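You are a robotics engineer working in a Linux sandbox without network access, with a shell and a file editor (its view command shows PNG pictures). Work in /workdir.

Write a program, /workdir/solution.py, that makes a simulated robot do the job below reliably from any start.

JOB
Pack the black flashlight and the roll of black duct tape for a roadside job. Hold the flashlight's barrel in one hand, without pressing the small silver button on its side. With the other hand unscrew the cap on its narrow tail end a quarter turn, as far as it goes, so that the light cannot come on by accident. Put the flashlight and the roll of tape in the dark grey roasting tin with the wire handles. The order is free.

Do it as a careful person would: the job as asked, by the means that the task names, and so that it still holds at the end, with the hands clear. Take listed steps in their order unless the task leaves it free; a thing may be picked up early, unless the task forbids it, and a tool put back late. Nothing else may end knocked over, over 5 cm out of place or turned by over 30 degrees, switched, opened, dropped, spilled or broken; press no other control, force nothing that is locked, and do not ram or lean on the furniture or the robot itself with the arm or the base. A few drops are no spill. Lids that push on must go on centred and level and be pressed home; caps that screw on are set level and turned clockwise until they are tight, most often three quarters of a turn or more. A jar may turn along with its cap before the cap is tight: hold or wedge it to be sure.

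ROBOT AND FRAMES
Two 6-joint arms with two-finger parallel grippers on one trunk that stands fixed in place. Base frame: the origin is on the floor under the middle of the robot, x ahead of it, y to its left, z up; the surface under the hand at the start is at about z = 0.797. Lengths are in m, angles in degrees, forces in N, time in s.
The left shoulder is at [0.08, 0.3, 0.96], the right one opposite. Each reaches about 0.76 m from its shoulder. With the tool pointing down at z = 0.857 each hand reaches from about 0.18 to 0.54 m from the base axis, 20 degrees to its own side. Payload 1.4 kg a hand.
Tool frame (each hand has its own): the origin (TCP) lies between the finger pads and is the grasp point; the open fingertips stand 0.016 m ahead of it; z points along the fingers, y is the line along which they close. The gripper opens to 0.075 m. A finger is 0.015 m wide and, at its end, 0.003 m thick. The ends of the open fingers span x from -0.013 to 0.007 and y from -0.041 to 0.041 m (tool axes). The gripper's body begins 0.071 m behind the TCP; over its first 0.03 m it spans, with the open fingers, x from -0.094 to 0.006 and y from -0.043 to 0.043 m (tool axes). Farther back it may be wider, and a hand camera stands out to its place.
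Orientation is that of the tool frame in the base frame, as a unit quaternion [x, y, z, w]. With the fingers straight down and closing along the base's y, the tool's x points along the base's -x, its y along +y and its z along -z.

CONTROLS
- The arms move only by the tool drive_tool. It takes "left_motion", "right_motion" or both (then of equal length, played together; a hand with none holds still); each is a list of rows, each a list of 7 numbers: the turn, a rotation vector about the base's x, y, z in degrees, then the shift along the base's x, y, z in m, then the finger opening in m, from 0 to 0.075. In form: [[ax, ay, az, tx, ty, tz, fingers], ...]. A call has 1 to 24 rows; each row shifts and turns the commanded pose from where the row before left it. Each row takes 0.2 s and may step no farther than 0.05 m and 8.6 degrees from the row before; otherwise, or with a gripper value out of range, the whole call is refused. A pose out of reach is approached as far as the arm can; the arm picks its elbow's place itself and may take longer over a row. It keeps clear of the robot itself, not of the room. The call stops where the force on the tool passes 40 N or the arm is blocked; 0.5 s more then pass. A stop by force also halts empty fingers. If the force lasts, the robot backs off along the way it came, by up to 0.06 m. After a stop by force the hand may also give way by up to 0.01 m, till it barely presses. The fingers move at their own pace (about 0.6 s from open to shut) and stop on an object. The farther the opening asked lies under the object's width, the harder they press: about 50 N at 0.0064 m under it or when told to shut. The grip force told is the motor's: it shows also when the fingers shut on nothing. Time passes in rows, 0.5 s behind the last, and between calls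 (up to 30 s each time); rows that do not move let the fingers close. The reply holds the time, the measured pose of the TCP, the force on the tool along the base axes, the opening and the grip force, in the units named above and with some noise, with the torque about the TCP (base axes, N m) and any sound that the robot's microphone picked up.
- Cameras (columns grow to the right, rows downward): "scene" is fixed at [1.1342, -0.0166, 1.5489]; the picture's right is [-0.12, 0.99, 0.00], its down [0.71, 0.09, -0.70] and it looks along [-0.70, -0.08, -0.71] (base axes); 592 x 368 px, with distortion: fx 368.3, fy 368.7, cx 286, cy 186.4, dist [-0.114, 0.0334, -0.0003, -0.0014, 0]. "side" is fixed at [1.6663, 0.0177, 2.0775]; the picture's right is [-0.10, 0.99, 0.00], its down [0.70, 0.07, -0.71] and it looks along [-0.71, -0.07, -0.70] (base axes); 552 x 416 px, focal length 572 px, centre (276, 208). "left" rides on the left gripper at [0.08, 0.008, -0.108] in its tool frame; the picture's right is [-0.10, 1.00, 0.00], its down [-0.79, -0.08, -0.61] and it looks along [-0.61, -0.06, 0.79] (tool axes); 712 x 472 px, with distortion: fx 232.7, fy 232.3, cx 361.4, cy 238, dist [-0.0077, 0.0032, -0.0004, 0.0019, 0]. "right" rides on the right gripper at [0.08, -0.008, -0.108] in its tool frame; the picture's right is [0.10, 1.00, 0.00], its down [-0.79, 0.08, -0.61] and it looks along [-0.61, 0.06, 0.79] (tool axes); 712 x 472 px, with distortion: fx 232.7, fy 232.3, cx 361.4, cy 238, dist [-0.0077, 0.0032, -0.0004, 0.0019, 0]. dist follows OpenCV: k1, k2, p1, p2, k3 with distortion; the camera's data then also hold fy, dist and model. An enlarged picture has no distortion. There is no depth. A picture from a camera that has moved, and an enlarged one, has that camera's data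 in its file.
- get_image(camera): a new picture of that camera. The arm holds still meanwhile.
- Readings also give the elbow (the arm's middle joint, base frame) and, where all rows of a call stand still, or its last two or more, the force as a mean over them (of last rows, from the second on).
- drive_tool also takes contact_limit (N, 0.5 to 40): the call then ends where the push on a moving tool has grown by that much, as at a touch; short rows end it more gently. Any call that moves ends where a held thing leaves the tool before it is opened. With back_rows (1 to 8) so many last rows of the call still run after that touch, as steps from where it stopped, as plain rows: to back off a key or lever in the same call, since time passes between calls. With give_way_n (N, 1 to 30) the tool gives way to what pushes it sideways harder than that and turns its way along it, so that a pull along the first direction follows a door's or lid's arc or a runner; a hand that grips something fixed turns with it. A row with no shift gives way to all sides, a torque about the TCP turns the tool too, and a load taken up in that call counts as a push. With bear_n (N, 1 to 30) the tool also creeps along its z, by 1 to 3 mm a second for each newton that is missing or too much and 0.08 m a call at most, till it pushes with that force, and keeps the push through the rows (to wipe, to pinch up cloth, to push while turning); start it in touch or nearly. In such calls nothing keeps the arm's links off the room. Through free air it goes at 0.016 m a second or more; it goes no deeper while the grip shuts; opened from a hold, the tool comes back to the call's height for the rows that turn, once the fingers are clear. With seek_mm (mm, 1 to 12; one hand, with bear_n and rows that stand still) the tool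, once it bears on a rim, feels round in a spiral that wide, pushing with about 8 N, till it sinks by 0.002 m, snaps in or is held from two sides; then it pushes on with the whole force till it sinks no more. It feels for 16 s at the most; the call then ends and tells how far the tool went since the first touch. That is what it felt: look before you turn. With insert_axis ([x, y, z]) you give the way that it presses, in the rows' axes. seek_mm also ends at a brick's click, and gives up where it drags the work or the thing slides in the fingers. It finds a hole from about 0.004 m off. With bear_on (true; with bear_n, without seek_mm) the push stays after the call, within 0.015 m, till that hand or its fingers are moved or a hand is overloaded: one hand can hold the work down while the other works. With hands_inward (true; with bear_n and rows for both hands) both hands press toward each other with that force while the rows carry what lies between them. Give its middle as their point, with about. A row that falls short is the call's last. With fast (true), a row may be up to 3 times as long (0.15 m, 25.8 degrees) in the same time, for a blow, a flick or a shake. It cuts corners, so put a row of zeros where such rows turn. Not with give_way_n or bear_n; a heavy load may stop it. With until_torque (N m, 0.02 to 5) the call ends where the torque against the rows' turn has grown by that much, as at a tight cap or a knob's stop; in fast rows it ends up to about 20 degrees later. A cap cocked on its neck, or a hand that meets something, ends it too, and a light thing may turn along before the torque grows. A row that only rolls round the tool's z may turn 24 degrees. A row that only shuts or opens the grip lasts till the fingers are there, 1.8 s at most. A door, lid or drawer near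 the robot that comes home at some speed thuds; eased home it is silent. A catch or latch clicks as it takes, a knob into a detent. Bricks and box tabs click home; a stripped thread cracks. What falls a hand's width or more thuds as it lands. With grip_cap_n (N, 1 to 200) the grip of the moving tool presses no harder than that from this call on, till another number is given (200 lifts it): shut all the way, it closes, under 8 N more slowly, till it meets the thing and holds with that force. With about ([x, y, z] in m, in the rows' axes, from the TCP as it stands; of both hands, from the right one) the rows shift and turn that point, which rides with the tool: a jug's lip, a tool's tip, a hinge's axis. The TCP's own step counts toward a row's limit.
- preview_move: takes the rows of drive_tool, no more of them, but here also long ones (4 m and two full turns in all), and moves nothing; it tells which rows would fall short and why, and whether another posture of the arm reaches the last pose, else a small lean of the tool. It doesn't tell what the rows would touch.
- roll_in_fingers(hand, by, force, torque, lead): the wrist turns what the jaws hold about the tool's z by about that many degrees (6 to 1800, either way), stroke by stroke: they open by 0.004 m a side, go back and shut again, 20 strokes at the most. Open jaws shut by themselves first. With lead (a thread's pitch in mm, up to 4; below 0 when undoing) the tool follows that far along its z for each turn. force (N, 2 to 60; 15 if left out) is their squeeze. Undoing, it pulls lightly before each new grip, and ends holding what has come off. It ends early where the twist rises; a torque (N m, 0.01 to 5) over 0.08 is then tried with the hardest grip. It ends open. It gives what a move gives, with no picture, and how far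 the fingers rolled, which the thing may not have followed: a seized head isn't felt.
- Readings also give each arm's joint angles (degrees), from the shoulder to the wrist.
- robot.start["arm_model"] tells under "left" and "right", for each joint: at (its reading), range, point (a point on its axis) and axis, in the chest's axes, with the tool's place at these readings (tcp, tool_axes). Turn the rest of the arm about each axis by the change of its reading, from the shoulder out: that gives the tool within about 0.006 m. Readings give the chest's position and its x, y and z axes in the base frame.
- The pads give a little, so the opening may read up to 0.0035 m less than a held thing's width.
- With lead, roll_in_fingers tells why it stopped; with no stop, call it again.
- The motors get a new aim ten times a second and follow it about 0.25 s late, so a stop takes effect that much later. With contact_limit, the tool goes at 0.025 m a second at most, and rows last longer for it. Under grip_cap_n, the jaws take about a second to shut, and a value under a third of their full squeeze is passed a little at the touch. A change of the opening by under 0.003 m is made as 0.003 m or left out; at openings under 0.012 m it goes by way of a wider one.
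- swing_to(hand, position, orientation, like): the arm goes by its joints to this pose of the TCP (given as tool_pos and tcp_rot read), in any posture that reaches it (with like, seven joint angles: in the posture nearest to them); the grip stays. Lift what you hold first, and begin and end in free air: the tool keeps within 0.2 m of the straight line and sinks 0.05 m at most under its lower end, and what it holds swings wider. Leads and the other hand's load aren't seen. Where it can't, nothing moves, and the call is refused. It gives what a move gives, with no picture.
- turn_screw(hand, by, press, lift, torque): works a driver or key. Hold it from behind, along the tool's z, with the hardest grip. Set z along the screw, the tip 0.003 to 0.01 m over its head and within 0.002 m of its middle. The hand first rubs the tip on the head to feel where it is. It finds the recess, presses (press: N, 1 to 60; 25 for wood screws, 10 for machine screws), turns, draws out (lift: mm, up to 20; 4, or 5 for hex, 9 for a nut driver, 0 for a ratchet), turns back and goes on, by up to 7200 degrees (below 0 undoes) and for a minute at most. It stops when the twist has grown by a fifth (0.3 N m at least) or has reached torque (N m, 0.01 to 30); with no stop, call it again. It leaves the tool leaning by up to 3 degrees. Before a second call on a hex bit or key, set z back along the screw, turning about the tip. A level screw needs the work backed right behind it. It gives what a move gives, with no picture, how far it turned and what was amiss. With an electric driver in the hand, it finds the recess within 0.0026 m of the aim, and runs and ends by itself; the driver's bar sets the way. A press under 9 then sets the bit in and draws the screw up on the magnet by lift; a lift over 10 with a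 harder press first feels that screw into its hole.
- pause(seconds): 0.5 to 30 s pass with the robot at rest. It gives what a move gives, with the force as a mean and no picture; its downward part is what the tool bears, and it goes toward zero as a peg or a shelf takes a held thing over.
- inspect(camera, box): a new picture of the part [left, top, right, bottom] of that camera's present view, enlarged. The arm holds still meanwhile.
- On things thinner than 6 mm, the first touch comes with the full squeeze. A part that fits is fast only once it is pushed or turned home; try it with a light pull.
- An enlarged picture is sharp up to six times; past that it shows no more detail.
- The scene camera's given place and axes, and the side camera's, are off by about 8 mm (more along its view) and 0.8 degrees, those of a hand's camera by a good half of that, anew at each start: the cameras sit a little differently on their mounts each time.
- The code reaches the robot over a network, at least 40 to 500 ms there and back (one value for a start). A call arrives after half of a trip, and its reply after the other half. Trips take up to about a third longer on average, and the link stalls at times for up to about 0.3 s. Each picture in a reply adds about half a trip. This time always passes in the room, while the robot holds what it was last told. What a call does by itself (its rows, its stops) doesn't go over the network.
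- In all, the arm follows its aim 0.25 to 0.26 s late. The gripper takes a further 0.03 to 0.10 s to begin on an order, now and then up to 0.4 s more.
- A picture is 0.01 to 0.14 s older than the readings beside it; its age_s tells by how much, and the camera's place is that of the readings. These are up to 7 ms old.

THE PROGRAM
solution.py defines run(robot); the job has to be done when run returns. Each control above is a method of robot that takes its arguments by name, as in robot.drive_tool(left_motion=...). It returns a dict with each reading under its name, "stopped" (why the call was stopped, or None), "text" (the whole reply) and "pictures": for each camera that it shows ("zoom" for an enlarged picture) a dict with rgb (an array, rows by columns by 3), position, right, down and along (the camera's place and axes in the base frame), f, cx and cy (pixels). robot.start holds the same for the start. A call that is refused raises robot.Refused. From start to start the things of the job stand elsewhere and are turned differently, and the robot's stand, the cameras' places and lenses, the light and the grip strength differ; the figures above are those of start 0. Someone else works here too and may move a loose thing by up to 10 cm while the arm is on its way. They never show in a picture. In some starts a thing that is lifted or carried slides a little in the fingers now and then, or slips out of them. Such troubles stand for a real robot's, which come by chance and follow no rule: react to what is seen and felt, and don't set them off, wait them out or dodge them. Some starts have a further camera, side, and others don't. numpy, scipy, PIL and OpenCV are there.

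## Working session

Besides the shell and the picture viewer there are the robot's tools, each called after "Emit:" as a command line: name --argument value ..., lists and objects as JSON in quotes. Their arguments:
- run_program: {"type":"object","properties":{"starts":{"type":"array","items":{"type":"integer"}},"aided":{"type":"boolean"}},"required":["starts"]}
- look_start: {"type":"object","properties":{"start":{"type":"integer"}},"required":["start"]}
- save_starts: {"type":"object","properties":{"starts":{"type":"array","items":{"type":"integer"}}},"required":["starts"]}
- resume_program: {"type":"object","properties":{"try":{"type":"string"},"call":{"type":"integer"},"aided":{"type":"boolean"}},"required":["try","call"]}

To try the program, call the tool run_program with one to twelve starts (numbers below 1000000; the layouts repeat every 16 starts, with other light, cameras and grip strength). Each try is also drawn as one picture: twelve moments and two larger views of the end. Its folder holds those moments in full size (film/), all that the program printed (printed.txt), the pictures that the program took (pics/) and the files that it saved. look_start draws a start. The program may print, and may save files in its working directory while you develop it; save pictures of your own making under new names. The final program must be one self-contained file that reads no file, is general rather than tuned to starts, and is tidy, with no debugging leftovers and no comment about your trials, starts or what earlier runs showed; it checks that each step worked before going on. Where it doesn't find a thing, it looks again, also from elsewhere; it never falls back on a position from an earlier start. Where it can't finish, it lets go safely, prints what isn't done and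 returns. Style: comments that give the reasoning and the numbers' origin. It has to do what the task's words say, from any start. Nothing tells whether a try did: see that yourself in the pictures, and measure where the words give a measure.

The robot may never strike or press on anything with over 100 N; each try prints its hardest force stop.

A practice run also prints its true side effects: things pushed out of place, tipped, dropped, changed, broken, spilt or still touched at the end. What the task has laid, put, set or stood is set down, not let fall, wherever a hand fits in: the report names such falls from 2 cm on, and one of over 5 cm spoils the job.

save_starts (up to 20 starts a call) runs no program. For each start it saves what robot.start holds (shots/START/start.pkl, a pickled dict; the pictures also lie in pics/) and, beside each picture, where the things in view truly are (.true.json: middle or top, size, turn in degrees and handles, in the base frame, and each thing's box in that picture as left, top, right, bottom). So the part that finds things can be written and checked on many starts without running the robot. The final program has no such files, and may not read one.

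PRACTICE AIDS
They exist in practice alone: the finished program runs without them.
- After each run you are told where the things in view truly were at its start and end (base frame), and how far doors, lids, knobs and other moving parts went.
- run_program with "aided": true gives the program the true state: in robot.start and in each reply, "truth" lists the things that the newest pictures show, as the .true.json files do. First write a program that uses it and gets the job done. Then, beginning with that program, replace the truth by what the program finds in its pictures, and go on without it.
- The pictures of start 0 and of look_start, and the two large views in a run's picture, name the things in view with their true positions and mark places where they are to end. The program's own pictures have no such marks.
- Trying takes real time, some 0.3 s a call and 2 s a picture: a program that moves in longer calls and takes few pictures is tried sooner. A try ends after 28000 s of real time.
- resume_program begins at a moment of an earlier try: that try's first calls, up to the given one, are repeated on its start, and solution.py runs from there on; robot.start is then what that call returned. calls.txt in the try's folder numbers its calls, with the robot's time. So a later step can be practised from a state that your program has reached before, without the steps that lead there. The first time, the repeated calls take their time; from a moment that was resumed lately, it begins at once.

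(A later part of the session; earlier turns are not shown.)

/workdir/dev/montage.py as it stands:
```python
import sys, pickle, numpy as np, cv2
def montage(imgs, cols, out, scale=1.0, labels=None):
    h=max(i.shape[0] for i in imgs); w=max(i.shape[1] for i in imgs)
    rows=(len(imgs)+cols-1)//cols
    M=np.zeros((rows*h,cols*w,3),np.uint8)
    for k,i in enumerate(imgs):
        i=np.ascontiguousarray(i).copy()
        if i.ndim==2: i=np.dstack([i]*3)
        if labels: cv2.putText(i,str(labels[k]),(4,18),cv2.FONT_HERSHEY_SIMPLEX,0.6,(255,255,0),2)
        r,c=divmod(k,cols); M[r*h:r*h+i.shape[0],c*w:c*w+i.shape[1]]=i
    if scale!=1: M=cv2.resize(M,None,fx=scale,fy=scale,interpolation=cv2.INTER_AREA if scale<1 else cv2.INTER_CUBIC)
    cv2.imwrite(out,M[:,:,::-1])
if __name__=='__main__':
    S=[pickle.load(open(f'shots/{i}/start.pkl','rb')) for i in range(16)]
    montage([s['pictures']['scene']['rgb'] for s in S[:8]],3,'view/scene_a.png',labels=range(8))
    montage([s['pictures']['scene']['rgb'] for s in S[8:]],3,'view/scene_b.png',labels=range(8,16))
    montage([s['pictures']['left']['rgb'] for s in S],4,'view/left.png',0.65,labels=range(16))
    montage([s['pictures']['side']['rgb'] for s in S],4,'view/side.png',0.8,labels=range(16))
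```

View /workdir/view/scene_a.png

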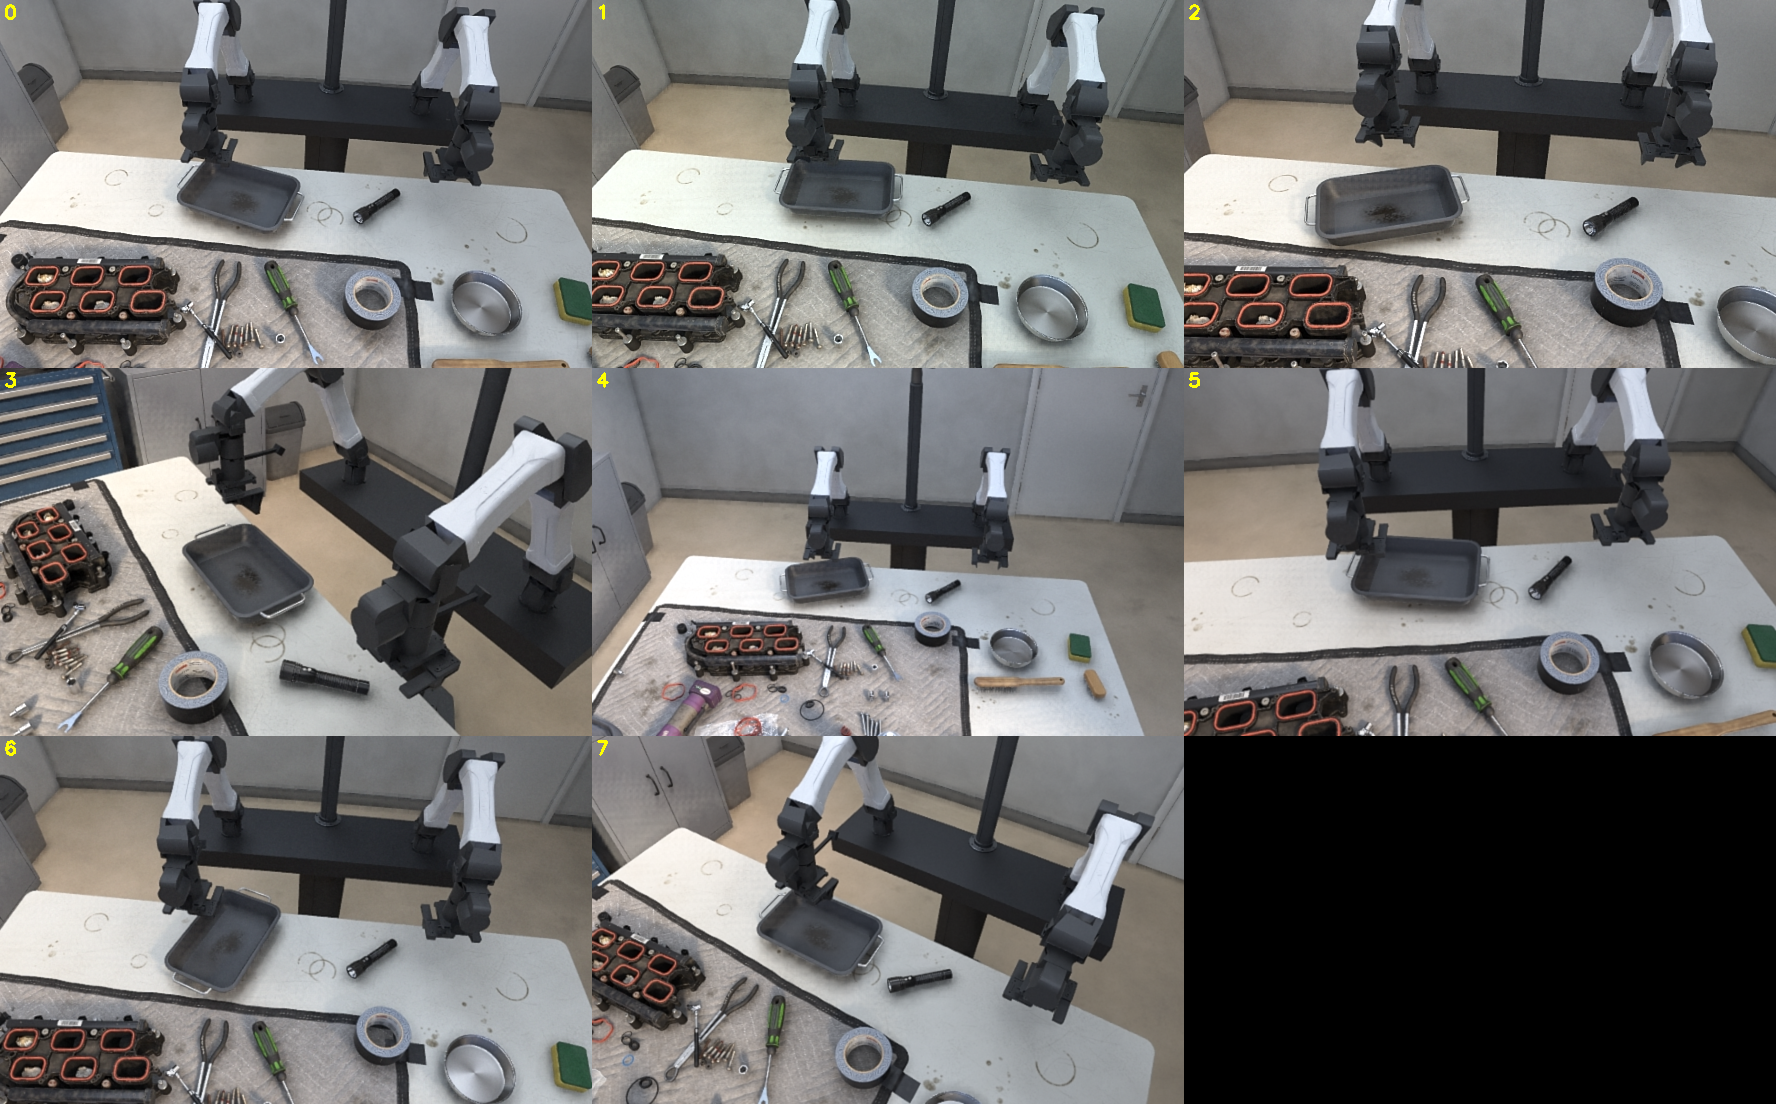

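View /workdir/view/scene_b.png

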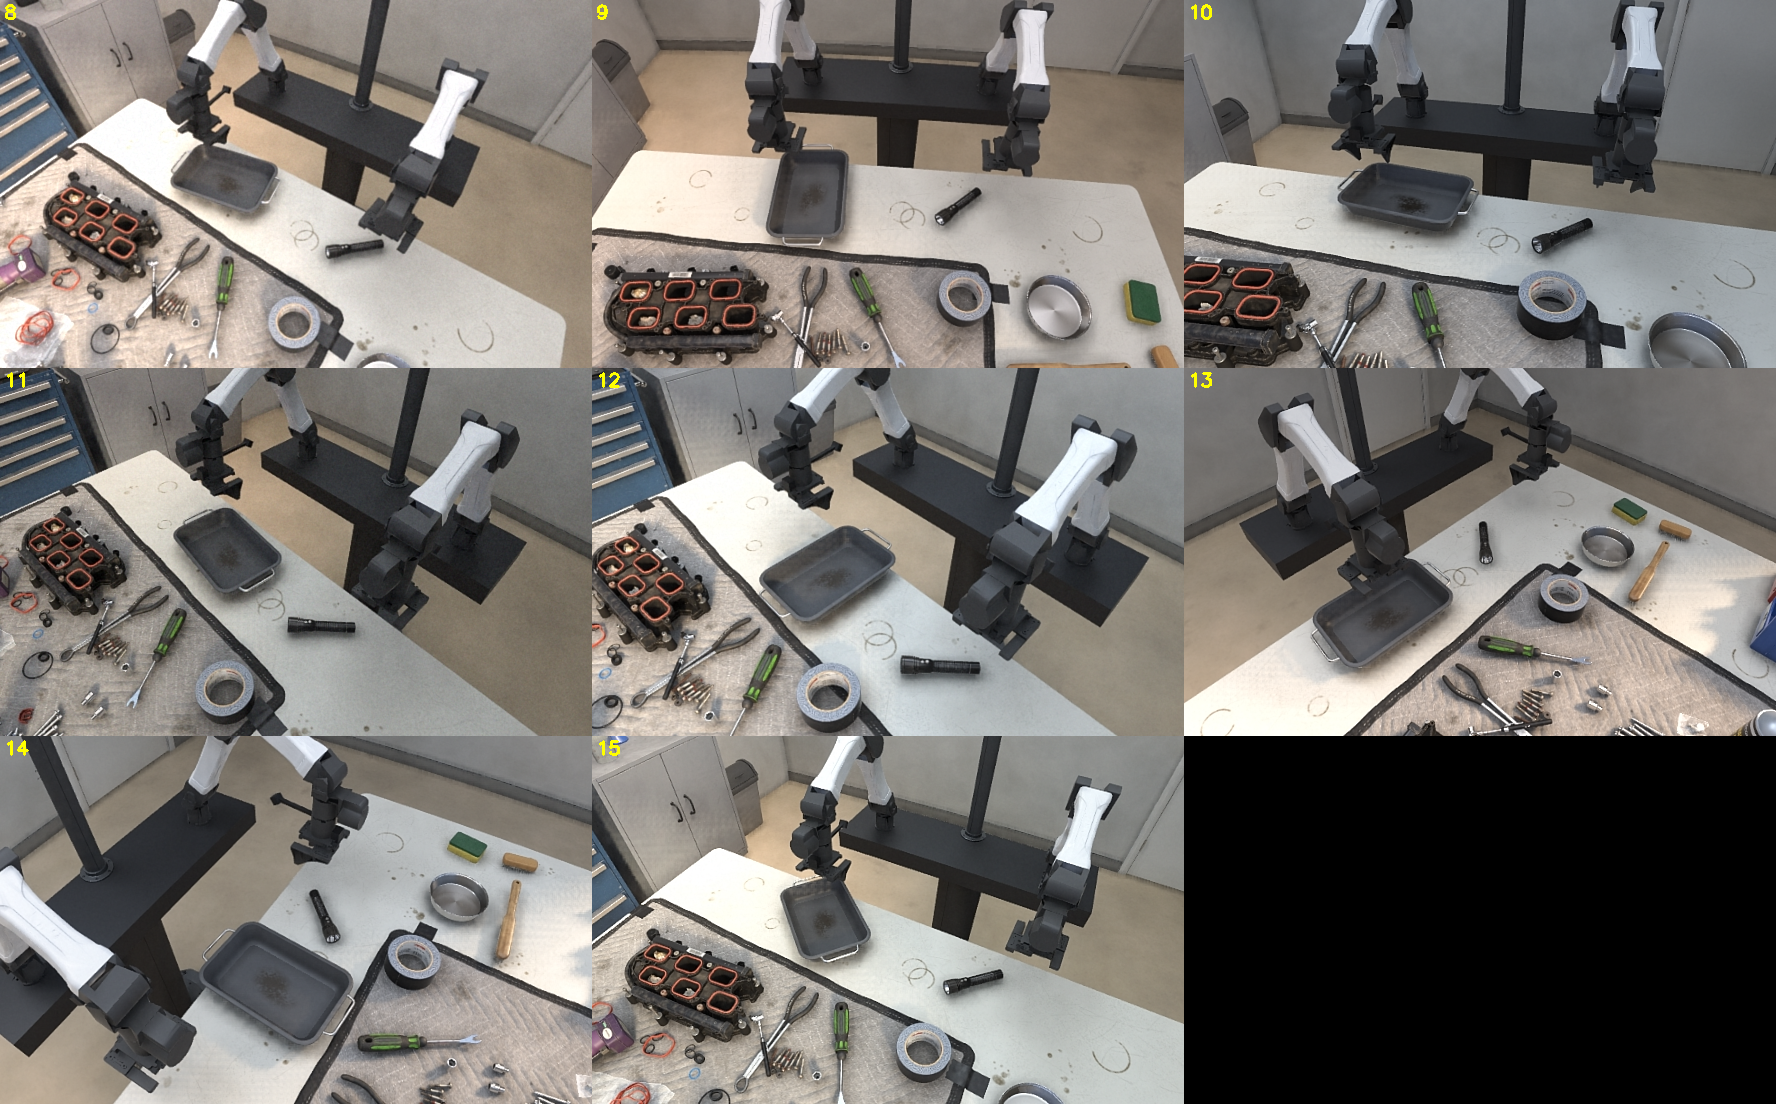

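View /workdir/view/left.png

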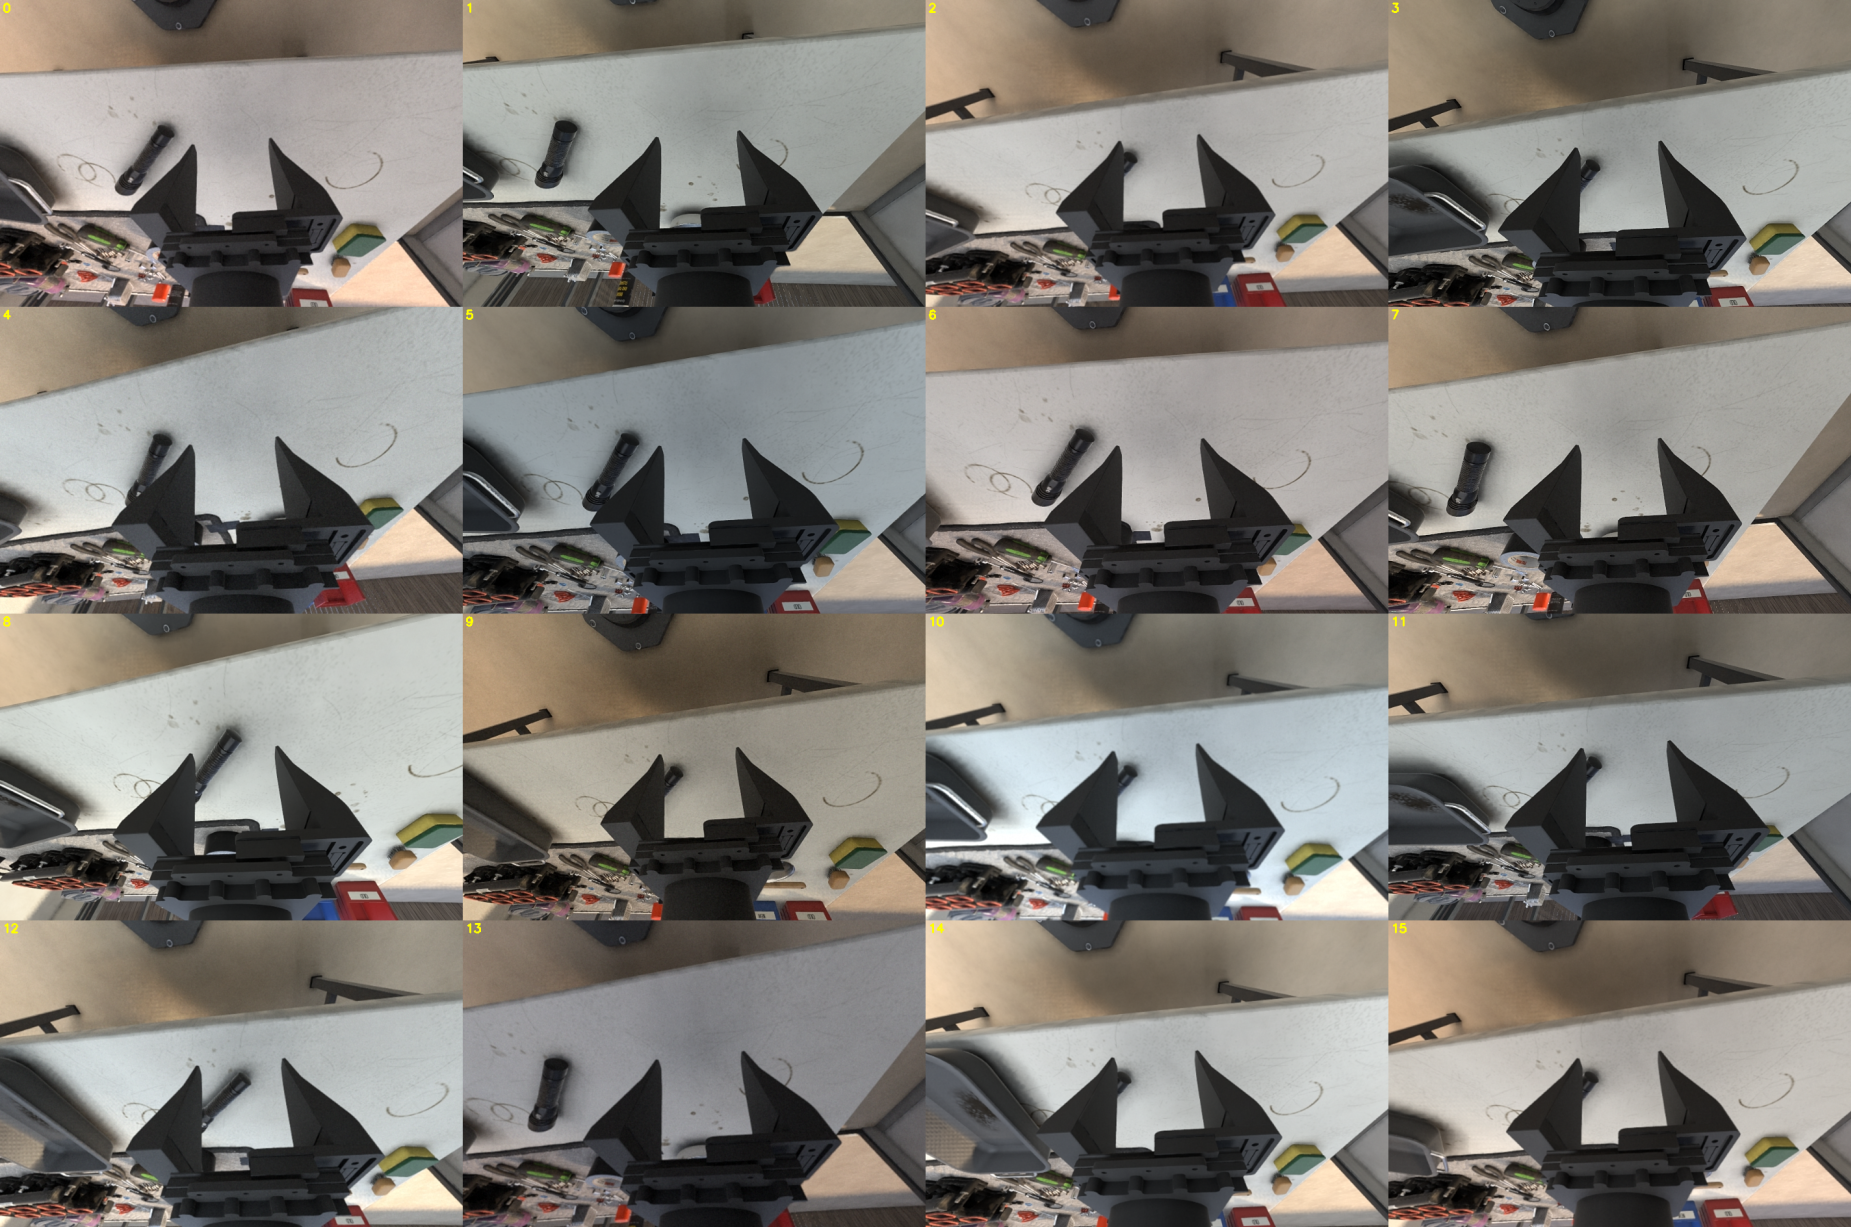

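```bash
cd /workdir; cat > solution.py <<'E'
import numpy as np, pickle, time
from scipy.spatial.transform import Rotation as Rot
def run(robot):
    s=robot.start
    print([k for k in s])
    print(dir(robot))
    T={t['name']:t for t in (s['truth']['things'] if isinstance(s['truth'],dict) and 'things' in s['truth'] else s['truth'])} if True else None
    print(list(T))
    log=[]
    def keep(tag,r):
        log.append((tag,r)); 
        print(tag, {k:v for k,v in r.items() if k not in('pictures','truth','text')}, {c:{a:b for a,b in p.items() if a!='rgb'} for c,p in r.get('pictures',{}).items()})
        return r
    keep('z1',robot.inspect(camera='scene',box=[326,177,426,239]))
    keep('z2',robot.inspect(camera='scene',box=[320,265,424,335]))
    keep('z3',robot.inspect(camera='scene',box=[165,150,315,243]))
    keep('z4',robot.inspect(camera='scene',box=[140,60,280,200]))
    keep('z5',robot.inspect(camera='left',box=[130,170,340,310]))
    r=keep('up',robot.drive_tool(left_motion=[[0,0,0,0,0,0.03,0.075]]*3,right_motion=[[0,0,0,0,0,0.03,0.075]]*3))
    print(r['text'])
    r=robot.preview_move(left_motion=[[0,-55,0,0.35,-0.1,-0.12,0.075]])
    print(r)
    r=robot.preview_move(left_motion=[[0,-55,0,0.45,-0.1,-0.12,0.075]])
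    print(r)
    r=keep('mv',robot.drive_tool(left_motion=[[0,0,-7.5,0.0095,-0.0245,-0.012,0.075]]*6))
    keep('im',robot.get_image(camera='left'))
    keep('z6',robot.inspect(camera='left',box=[260,140,460,340]))
    pickle.dump(log,open('log.pkl','wb'))
E
```

```text
(no output)
```

Emit:
run_program --starts '[0]' --aided true

```text
start 0: the program ran to its end; ended at 7 s after 11 calls; force stops 0; side effects: none; picture: runs/002_start0/film.png
truly, at the start (base frame, m): flashlight middle [0.472, 0.138, 0.814], turned 45.0 degrees; lockout tail cap middle [0.416, 0.194, 0.81], turned to 0.0 degrees (shut 0.0, open 90.0); roasting tin middle [0.485, -0.226, 0.822], turned 76.0 degrees; duct tape roll middle [0.751, 0.114, 0.824], turned -76.0 degrees; flashlight button middle [0.485, 0.125, 0.831], slid to -0.0 (shut 0.0, open 0.002); near left captive bolt middle [0.742, -0.327, 0.847], slid to -0.0 (shut 0.0, open 0.01); steel parts dish middle [0.74, 0.36, 0.818], turned -90.0 degrees; port gasket middle [0.781, -0.388, 0.869], turned -90.0 degrees; rail bolt middle [0.77, -0.447, 0.853], turned -90.0 degrees; trim clip tool middle [0.786, -0.052, 0.813], turned -90.0 degrees; universal joint middle [0.805, -0.272, 0.807], turned 57.0 degrees; swivel drive middle [0.814, -0.286, 0.807], turned to 0.0 degrees (shut -10.0, open 115.0); sponge middle [0.71, 0.58, 0.813]; pliers handle middle [0.811, -0.216, 0.805], turned to -0.0 degrees (shut 0.0, open 22.0); hose pliers middle [0.822, -0.198, 0.805], turned -90.0 degrees; port gasket middle [0.834, -0.338, 0.869], turned -90.0 degrees
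truly, at the end (base frame, m): flashlight middle [0.472, 0.138, 0.814], turned 45.0 degrees; lockout tail cap middle [0.416, 0.194, 0.81], turned to 0.0 degrees (shut 0.0, open 90.0); roasting tin middle [0.485, -0.226, 0.822], turned 76.0 degrees; duct tape roll middle [0.751, 0.114, 0.824], turned -76.0 degrees; flashlight button middle [0.485, 0.125, 0.831], slid to -0.0 (shut 0.0, open 0.002); steel parts dish middle [0.74, 0.36, 0.818], turned -90.0 degrees; trim clip tool middle [0.786, -0.052, 0.813], turned -90.0 degrees; port gasket middle [0.781, -0.388, 0.869], turned -90.0 degrees; rail bolt middle [0.77, -0.447, 0.853], turned -90.0 degrees; universal joint middle [0.805, -0.272, 0.807], turned 57.0 degrees; swivel drive middle [0.814, -0.286, 0.807], turned to 0.0 degrees (shut -10.0, open 115.0); port gasket middle [0.834, -0.338, 0.869], turned -90.0 degrees
truly, parts that move: lockout tail cap turns from 0 (shut) to 90 (open) degrees: 0 at the start, 0 to 0 on the way, 0 at the end; flashlight button slides from 0 (shut) to 2 (open) mm: -0 at the start, -0 to -0 on the way, -0 at the end; near left captive bolt slides from 0 (shut) to 10 (open) mm: -0 at the start, -0 to -0 on the way, -0 at the end; swivel drive turns from -10 (shut) to 115 (open) degrees: 0 at the start, 0 to 0 on the way, 0 at the end; pliers handle turns from 0 (shut) to 22 (open) degrees: -0 at the start, -0 to -0 on the way, -0 at the end
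ail bolt', 'centre': [0.77, -0.447, 0.853], 'size': [0.013, 0.013, 0.026], 'yaw': -90.0, 'tilt': 0, 'foot_top_z': [0.84, 0.865]}, {'name': 'trim clip tool', 'centre': [0.786, -0.052, 0.813], 'size': [0.146, 0.222, 0.03], 'yaw': -90.0, 'tilt': 2, 'foot_top_z': [0.794, 0.832]}, {'name': 'universal joint', 'centre': [0.805, -0.272, 0.807], 'size': [0.014, 0.014, 0.019], 'yaw': 57.0, 'tilt': 91, 'foot_top_z': [0.8, 0.814]}, {'name': 'swivel drive', 'centre': [0.814, -0.286, 0.807], 'moves': 'turns', 'axis': [0.02, -0.01, 1.0], 'pivot': [0.814, -0.278, 0.807], 'now': 0.0, 'shut_open': [-10.0, 115.0]}, {'name': 'sponge', 'centre': [0.71, 0.58, 0.813], 'corners': [[0.759, 0.602, 0.8], [0.671, 0.617, 0.8], [0.661, 0.558, 0.814], [0.749, 0.543, 0.826]], 'top_z': 0.829}, {'name': 'port gasket', 'centre': [0.834, -0.338, 0.869], 'size': [0.068, 0.05, 0.006], 'yaw': -90.0, 'tilt': 0, 'foot_top_z': [0.866, 0.872]}], 'pictures': {}}
mv {'stopped': None, 'time': 6.3, 'left_tool_pos': [0.4551, 0.1565, 0.9082], 'left_tcp_rot': [0.38, 0.925, -0.005, 0.003], 'left_wrist_force': [-8.6, 4.3, -2.5], 'left_ft_torque': [-0.01, -0.04, 0.07], 'left_gripper_width': 0.075, 'left_finger_force': 0.0, 'left_joint angles': [22.0, 45.0, 0.0, 58.2, 76.4, 89.4, -22.7], 'left_elbow': [0.252, 0.2221, 1.147], 'right_tool_pos': [0.3974, -0.3019, 0.9687], 'right_tcp_rot': [-0.001, 1.0, -0.003, -0.005], 'right_wrist_force': [0.5, -0.3, -2.6], 'right_ft_torque': [-0.02, -0.02, 0.02], 'right_gripper_width': 0.075, 'right_finger_force': 0.0, 'right_joint angles': [-0.1, 25.1, 0.0, 76.5, 79.0, 90.4, -0.2], 'right_elbow': [0.1923, -0.3002, 1.1989], "left joints allow a turn about the tool's z of": [90.0, -140.0], 'chest position': [-0.0001, -0.0, 0.9601], 'chest axes': [[1.0, 0.0, 0.0], [0.0, 1.0, 0.0], [0.0, 0.0, 1.0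]]} {}
im {'stopped': None, 'taken': ''} {'left': {'position': array([0.4044, 0.2178, 1.0145]), 'right': array([ 0.77  ,  0.6379, -0.0058]), 'down': array([ 0.5028, -0.6013,  0.6211]), 'along': array([ 0.3927, -0.4811, -0.7838]), 'f': 232.7, 'cx': 361.4, 'cy': 238.0, 'fy': 232.3, 'dist': array([-0.0077,  0.0032, -0.0004,  0.0019,  0.    ]), 'model': 'radial', 'age_s': 0.024}}
z6 {'stopped': None, '2.36 times; it has an f, cx and cy of its own': ''} {'zoom': {'position': array([0.4044, 0.2178, 1.0145]), 'right': array([ 0.77  ,  0.6379, -0.0057]), 'down': array([ 0.5027, -0.6012,  0.6211]), 'along': array([ 0.3928, -0.4811, -0.7837]), 'f': 549.1, 'cx': 360.0, 'cy': 232.3, 'age_s': 0.038}}
```

```bash
cd /workdir; ls -R runs/002_start0 | head -60; cat runs/002_start0/calls.txt; cut -c1-900 runs/002_start0/printed.txt | head -70
```

```text
runs/002_start0:
calls.txt
film
film.png
log.pkl
pics
printed.txt
solution.py

runs/002_start0/film:
00_0s.png
01_0s.png
02_0s.png
03_6s.png
04_6s.png
05_6s.png
06_6s.png
07_6s.png
08_6s.png
09_7s.png
10_7s.png
11_7s.png

runs/002_start0/pics:
000_left.json
000_left.png
000_right.json
000_right.png
000_scene.json
000_scene.png
000_side.json
000_side.png
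001_zoom.json
001_zoom.png
002_zoom.json
002_zoom.png
003_zoom.json
003_zoom.png
004_zoom.json
004_zoom.png
005_zoom.json
005_zoom.png
011_left.json
011_left.png
012_zoom.json
012_zoom.png
1 0.2 s inspect
2 0.7 s inspect
3 1.1 s inspect
4 1.6 s inspect
5 2.1 s inspect
6 3.7 s drive_tool
7 4.0 s preview_move
8 4.3 s preview_move
9 6.3 s drive_tool
10 6.6 s get_image
11 7.1 s inspect
['stopped', 'text', 'time', 'left_tool_pos', 'left_tcp_rot', 'left_wrist_force', 'left_ft_torque', 'left_gripper_width', 'left_finger_force', 'left_joint angles', 'left_elbow', 'right_tool_pos', 'right_tcp_rot', 'right_wrist_force', 'right_ft_torque', 'right_gripper_width', 'right_finger_force', 'right_joint angles', 'right_elbow', 'chest position', 'chest axes', 'truth', 'pictures', 'arm_model']
['Refused', '__class__', '__delattr__', '__dict__', '__dir__', '__doc__', '__eq__', '__firstlineno__', '__format__', '__ge__', '__getattr__', '__getattribute__', '__getstate__', '__gt__', '__hash__', '__init__', '__init_subclass__', '__le__', '__lt__', '__module__', '__ne__', '__new__', '__reduce__', '__reduce_ex__', '__repr__', '__setattr__', '__sizeof__', '__static_attributes__', '__str__', '__subclasshook__', '__weakref__', '_answer', '_n', 'start']
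['flashlight', 'lockout tail cap', 'roasting tin', 'duct tape roll', 'flashlight button', 'near left captive bolt', 'steel parts dish', 'port gasket', 'rail bolt', 'trim clip tool', 'universal joint', 'swivel drive', 'sponge', 'pliers handle', 'hose pliers']
z1 {'stopped': None, '5.75 times; it has an f, cx and cy of its own': ''} {'zoom': {'position': array([ 1.1342, -0.0166,  1.5489]), 'right': array([-0.1193,  0.9929,  0.    ]), 'down': array([ 0.7085,  0.0851, -0.7005]), 'along': array([-0.6955, -0.0836, -0.7136]), 'f': 2119.5, 'cx': -230.7, 'cy': 59.6, 'age_s': 0.035}}
z2 {'stopped': None, '4.99 times; it has an f, cx and cy of its own': ''} {'zoom': {'position': array([ 1.1342, -0.0166,  1.5489]), 'right': array([-0.1193,  0.9929,  0.    ]), 'down': array([ 0.7085,  0.0851, -0.7005]), 'along': array([-0.6955, -0.0836, -0.7136]), 'f': 1837.2, 'cx': -146.8, 'cy': -394.4, 'age_s': 0.049}}
z3 {'stopped': None, '3.90 times; it has an f, cx and cy of its own': ''} {'zoom': {'position': array([ 1.1342, -0.0166,  1.5489]), 'right': array([-0.1193,  0.9929,  0.    ]), 'down': array([ 0.7085,  0.0851, -0.7005]), 'along': array([-0.6955, -0.0836, -0.7136]), 'f': 1436.0, 'cx': 478.2, 'cy': 146.3, 'age_s': 0.03}}
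z4 {'stopped': None, '2.59 times; it has an f, cx and cy of its own': ''} {'zoom': {'position': array([ 1.1342, -0.0166,  1.5489]), 'right': array([-0.1193,  0.9929,  0.    ]), 'down': array([ 0.7085,  0.0851, -0.7005]), 'along': array([-0.6955, -0.0836, -0.7136]), 'f': 955.5, 'cx': 498.4, 'cy': 337.2, 'age_s': 0.044}}
z5 {'stopped': None, '3.35 times; it has an f, cx and cy of its own': ''} {'zoom': {'position': array([0.3182, 0.3087, 0.9928]), 'right': array([ 0.0975,  0.9952, -0.0063]), 'down': array([ 0.7843, -0.0729,  0.6161]), 'along': array([ 0.6127, -0.065 , -0.7876]), 'f': 779.7, 'cx': 783.7, 'cy': 230.2, 'age_s': 0.043}}
up {'stopped': None, 'time': 3.7, 'left_tool_pos': [0.3968, 0.301, 0.9715], 'left_tcp_rot': [0.0, 1.0, -0.003, -0.006], 'left_wrist_force': [-0.5, 1.1, -1.3], 'left_ft_torque': [0.03, -0.02, -0.05], 'left_gripper_width': 0.075, 'left_finger_force': 0.0, 'left_joint angles': [-0.3, 25.1, 0.0, 75.9, 79.7, 89.6, -0.3], 'left_elbow': [0.192, 0.3011, 1.199], 'right_tool_pos': [0.3976, -0.3024, 0.9682], 'right_tcp_rot': [0.0, 1.0, -0.003, -0.005], 'right_wrist_force': [-2.8, -0.3, -2.9], 'right_ft_torque': [-0.01, -0.06, -0.02], 'right_gripper_width': 0.075, 'right_finger_force': 0.0, 'right_joint angles': [-0.2, 25.1, 0.0, 76.6, 78.9, 90.4, -0.2], 'right_elbow': [0.1923, -0.3002, 1.1989], "left joints allow a turn about the tool's z of": [120.0, -120.0], "right joints allow a turn about the tool's z of": [120.0, -120.0], 'chest position': [-0.0001, -0.0, 0.9601], 'chest axes': [[1.0, 0.0, 0.0
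time: 3.7
left_tool_pos: [0.3968, 0.301, 0.9715]
left_tcp_rot: [0.0, 1.0, -0.003, -0.006]
left_wrist_force: [-0.5, 1.1, -1.3]
left_ft_torque: [0.03, -0.02, -0.05]
left_gripper_width: 0.075
left_finger_force: 0.0
left_joint angles: [-0.3, 25.1, 0.0, 75.9, 79.7, 89.6, -0.3]
left_elbow: [0.192, 0.3011, 1.199]
right_tool_pos: [0.3976, -0.3024, 0.9682]
right_tcp_rot: [0.0, 1.0, -0.003, -0.005]
right_wrist_force: [-2.8, -0.3, -2.9]
right_ft_torque: [-0.01, -0.06, -0.02]
right_gripper_width: 0.075
right_finger_force: 0.0
right_joint angles: [-0.2, 25.1, 0.0, 76.6, 78.9, 90.4, -0.2]
right_elbow: [0.1923, -0.3002, 1.1989]
left joints allow a turn about the tool's z of: [120.0, -120.0]
right joints allow a turn about the tool's z of: [120.0, -120.0]
chest position: [-0.0001, -0.0, 0.9601]
chest axes: [[1.0, 0.0, 0.0], [0.0, 1.0, 0.0], [0.0, 0.0, 1.0]]
{'stopped': None, 'text': 'every row is in reach', 'every row is in reach': '', 'truth': [{'name': 'flashlight', 'centre': [0.472, 0.138, 0.814], 'size': [0.037, 0.037, 0.136], 'yaw': 45.0, 'tilt': 87, 'foot_top_z': [0.792, 0.836]}, {'name': 'lockout tail cap', 'centre': [0.416, 0.194, 0.81], 'moves': 'turns', 'axis': [0.71, -0.71, 0.05], 'pivot': [0.41, 0.2, 0.809], 'now': 0.0, 'shut_open': [0.0, 90.0]}, {'name': 'roasting tin', 'centre': [0.485, -0.226, 0.822], 'size': [0.34, 0.2, 0.05], 'yaw': 76.0, 'tilt': 0, 'foot_top_z': [0.797, 0.847], 'handles': [[0.444, -0.388, 0.844], [0.526, -0.064, 0.844]]}, {'name': 'duct tape roll', 'centre': [0.751, 0.114, 0.824], 'size': [0.116, 0.116, 0.049], 'yaw': -76.0, 'tilt': 0, 'foot_top_z': [0.8, 0.849]}, {'name': 'flashlight button', 'centre': [0.485, 0.125, 0.831], 'moves': 'slides', 'axis': [0.04, -0.04, -1.0], 'now': -0.0, 'shut_open': [0.0, 0
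{'stopped': None, 'text': "left hand would fall short: row 1 (row 1: the arm can't take that pose from this posture; short by 0.204 m and 23.0 degrees; no clear posture reaches the last pose from here)", 'left hand would fall short': "row 1 (row 1: the arm can't take that pose from this posture; short by 0.204 m and 23.0 degrees; no clear posture reaches the last pose from here)", 'truth': [{'name': 'flashlight', 'centre': [0.472, 0.138, 0.814], 'size': [0.037, 0.037, 0.136], 'yaw': 45.0, 'tilt': 87, 'foot_top_z': [0.792, 0.836]}, {'name': 'lockout tail cap', 'centre': [0.416, 0.194, 0.81], 'moves': 'turns', 'axis': [0.71, -0.71, 0.05], 'pivot': [0.41, 0.2, 0.809], 'now': 0.0, 'shut_open': [0.0, 90.0]}, {'name': 'roasting tin', 'centre': [0.485, -0.226, 0.822], 'size': [0.34, 0.2, 0.05], 'yaw': 76.0, 'tilt': 0, 'foot_top_z': [0.797, 0.847], 'handles': [[0.444, -0.388, 0.844], [0.526, -0.
mv {'stopped': None, 'time': 6.3, 'left_tool_pos': [0.4551, 0.1565, 0.9082], 'left_tcp_rot': [0.38, 0.925, -0.005, 0.003], 'left_wrist_force': [-8.6, 4.3, -2.5], 'left_ft_torque': [-0.01, -0.04, 0.07], 'left_gripper_width': 0.075, 'left_finger_force': 0.0, 'left_joint angles': [22.0, 45.0, 0.0, 58.2, 76.4, 89.4, -22.7], 'left_elbow': [0.252, 0.2221, 1.147], 'right_tool_pos': [0.3974, -0.3019, 0.9687], 'right_tcp_rot': [-0.001, 1.0, -0.003, -0.005], 'right_wrist_force': [0.5, -0.3, -2.6], 'right_ft_torque': [-0.02, -0.02, 0.02], 'right_gripper_width': 0.075, 'right_finger_force': 0.0, 'right_joint angles': [-0.1, 25.1, 0.0, 76.5, 79.0, 90.4, -0.2], 'right_elbow': [0.1923, -0.3002, 1.1989], "left joints allow a turn about the tool's z of": [90.0, -140.0], 'chest position': [-0.0001, -0.0, 0.9601], 'chest axes': [[1.0, 0.0, 0.0], [0.0, 1.0, 0.0], [0.0, 0.0, 1.0]]} {}
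im {'stopped': None, 'taken': ''} {'left': {'position': array([0.4044, 0.2178, 1.0145]), 'right': array([ 0.77  ,  0.6379, -0.0058]), 'down': array([ 0.5028, -0.6013,  0.6211]), 'along': array([ 0.3927, -0.4811, -0.7838]), 'f': 232.7, 'cx': 361.4, 'cy': 238.0, 'fy': 232.3, 'dist': array([-0.0077,  0.0032, -0.0004,  0.0019,  0.    ]), 'model': 'radial', 'age_s': 0.024}}
z6 {'stopped': None, '2.36 times; it has an f, cx and cy of its own': ''} {'zoom': {'position': array([0.4044, 0.2178, 1.0145]), 'right': array([ 0.77  ,  0.6379, -0.0057]), 'down': array([ 0.5027, -0.6012,  0.6211]), 'along': array([ 0.3928, -0.4811, -0.7837]), 'f': 549.1, 'cx': 360.0, 'cy': 232.3, 'age_s': 0.038}}
```

```bash
cd /workdir; cat > dev/m.py <<'E'
import sys, cv2
sys.path.insert(0,'/workdir/dev')
from montage import montage
# usage: m.py out cols scale files...
out,cols,scale=sys.argv[1],int(sys.argv[2]),float(sys.argv[3]); fs=sys.argv[4:]
import os
montage([cv2.imread(f)[:,:,::-1] for f in fs],cols,'/workdir/view/'+out+'.png',scale,labels=[os.path.basename(f)[:-4] for f in fs])
E
P=runs/002_start0/pics; python3 dev/m.py a 3 0.9 $P/001_zoom.png $P/002_zoom.png $P/003_zoom.png $P/004_zoom.png $P/011_left.png $P/012_zoom.png; grep -o "^{'stopped': None, 'text': [^,]*," runs/002_start0/printed.txt
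```

```text
{'stopped': None, 'text': 'every row is in reach',
{'stopped': None, 'text': "left hand would fall short: row 1 (row 1: the arm can't take that pose from this posture; short by 0.204 m and 23.0 degrees; no clear posture reaches the last pose from here)",
```

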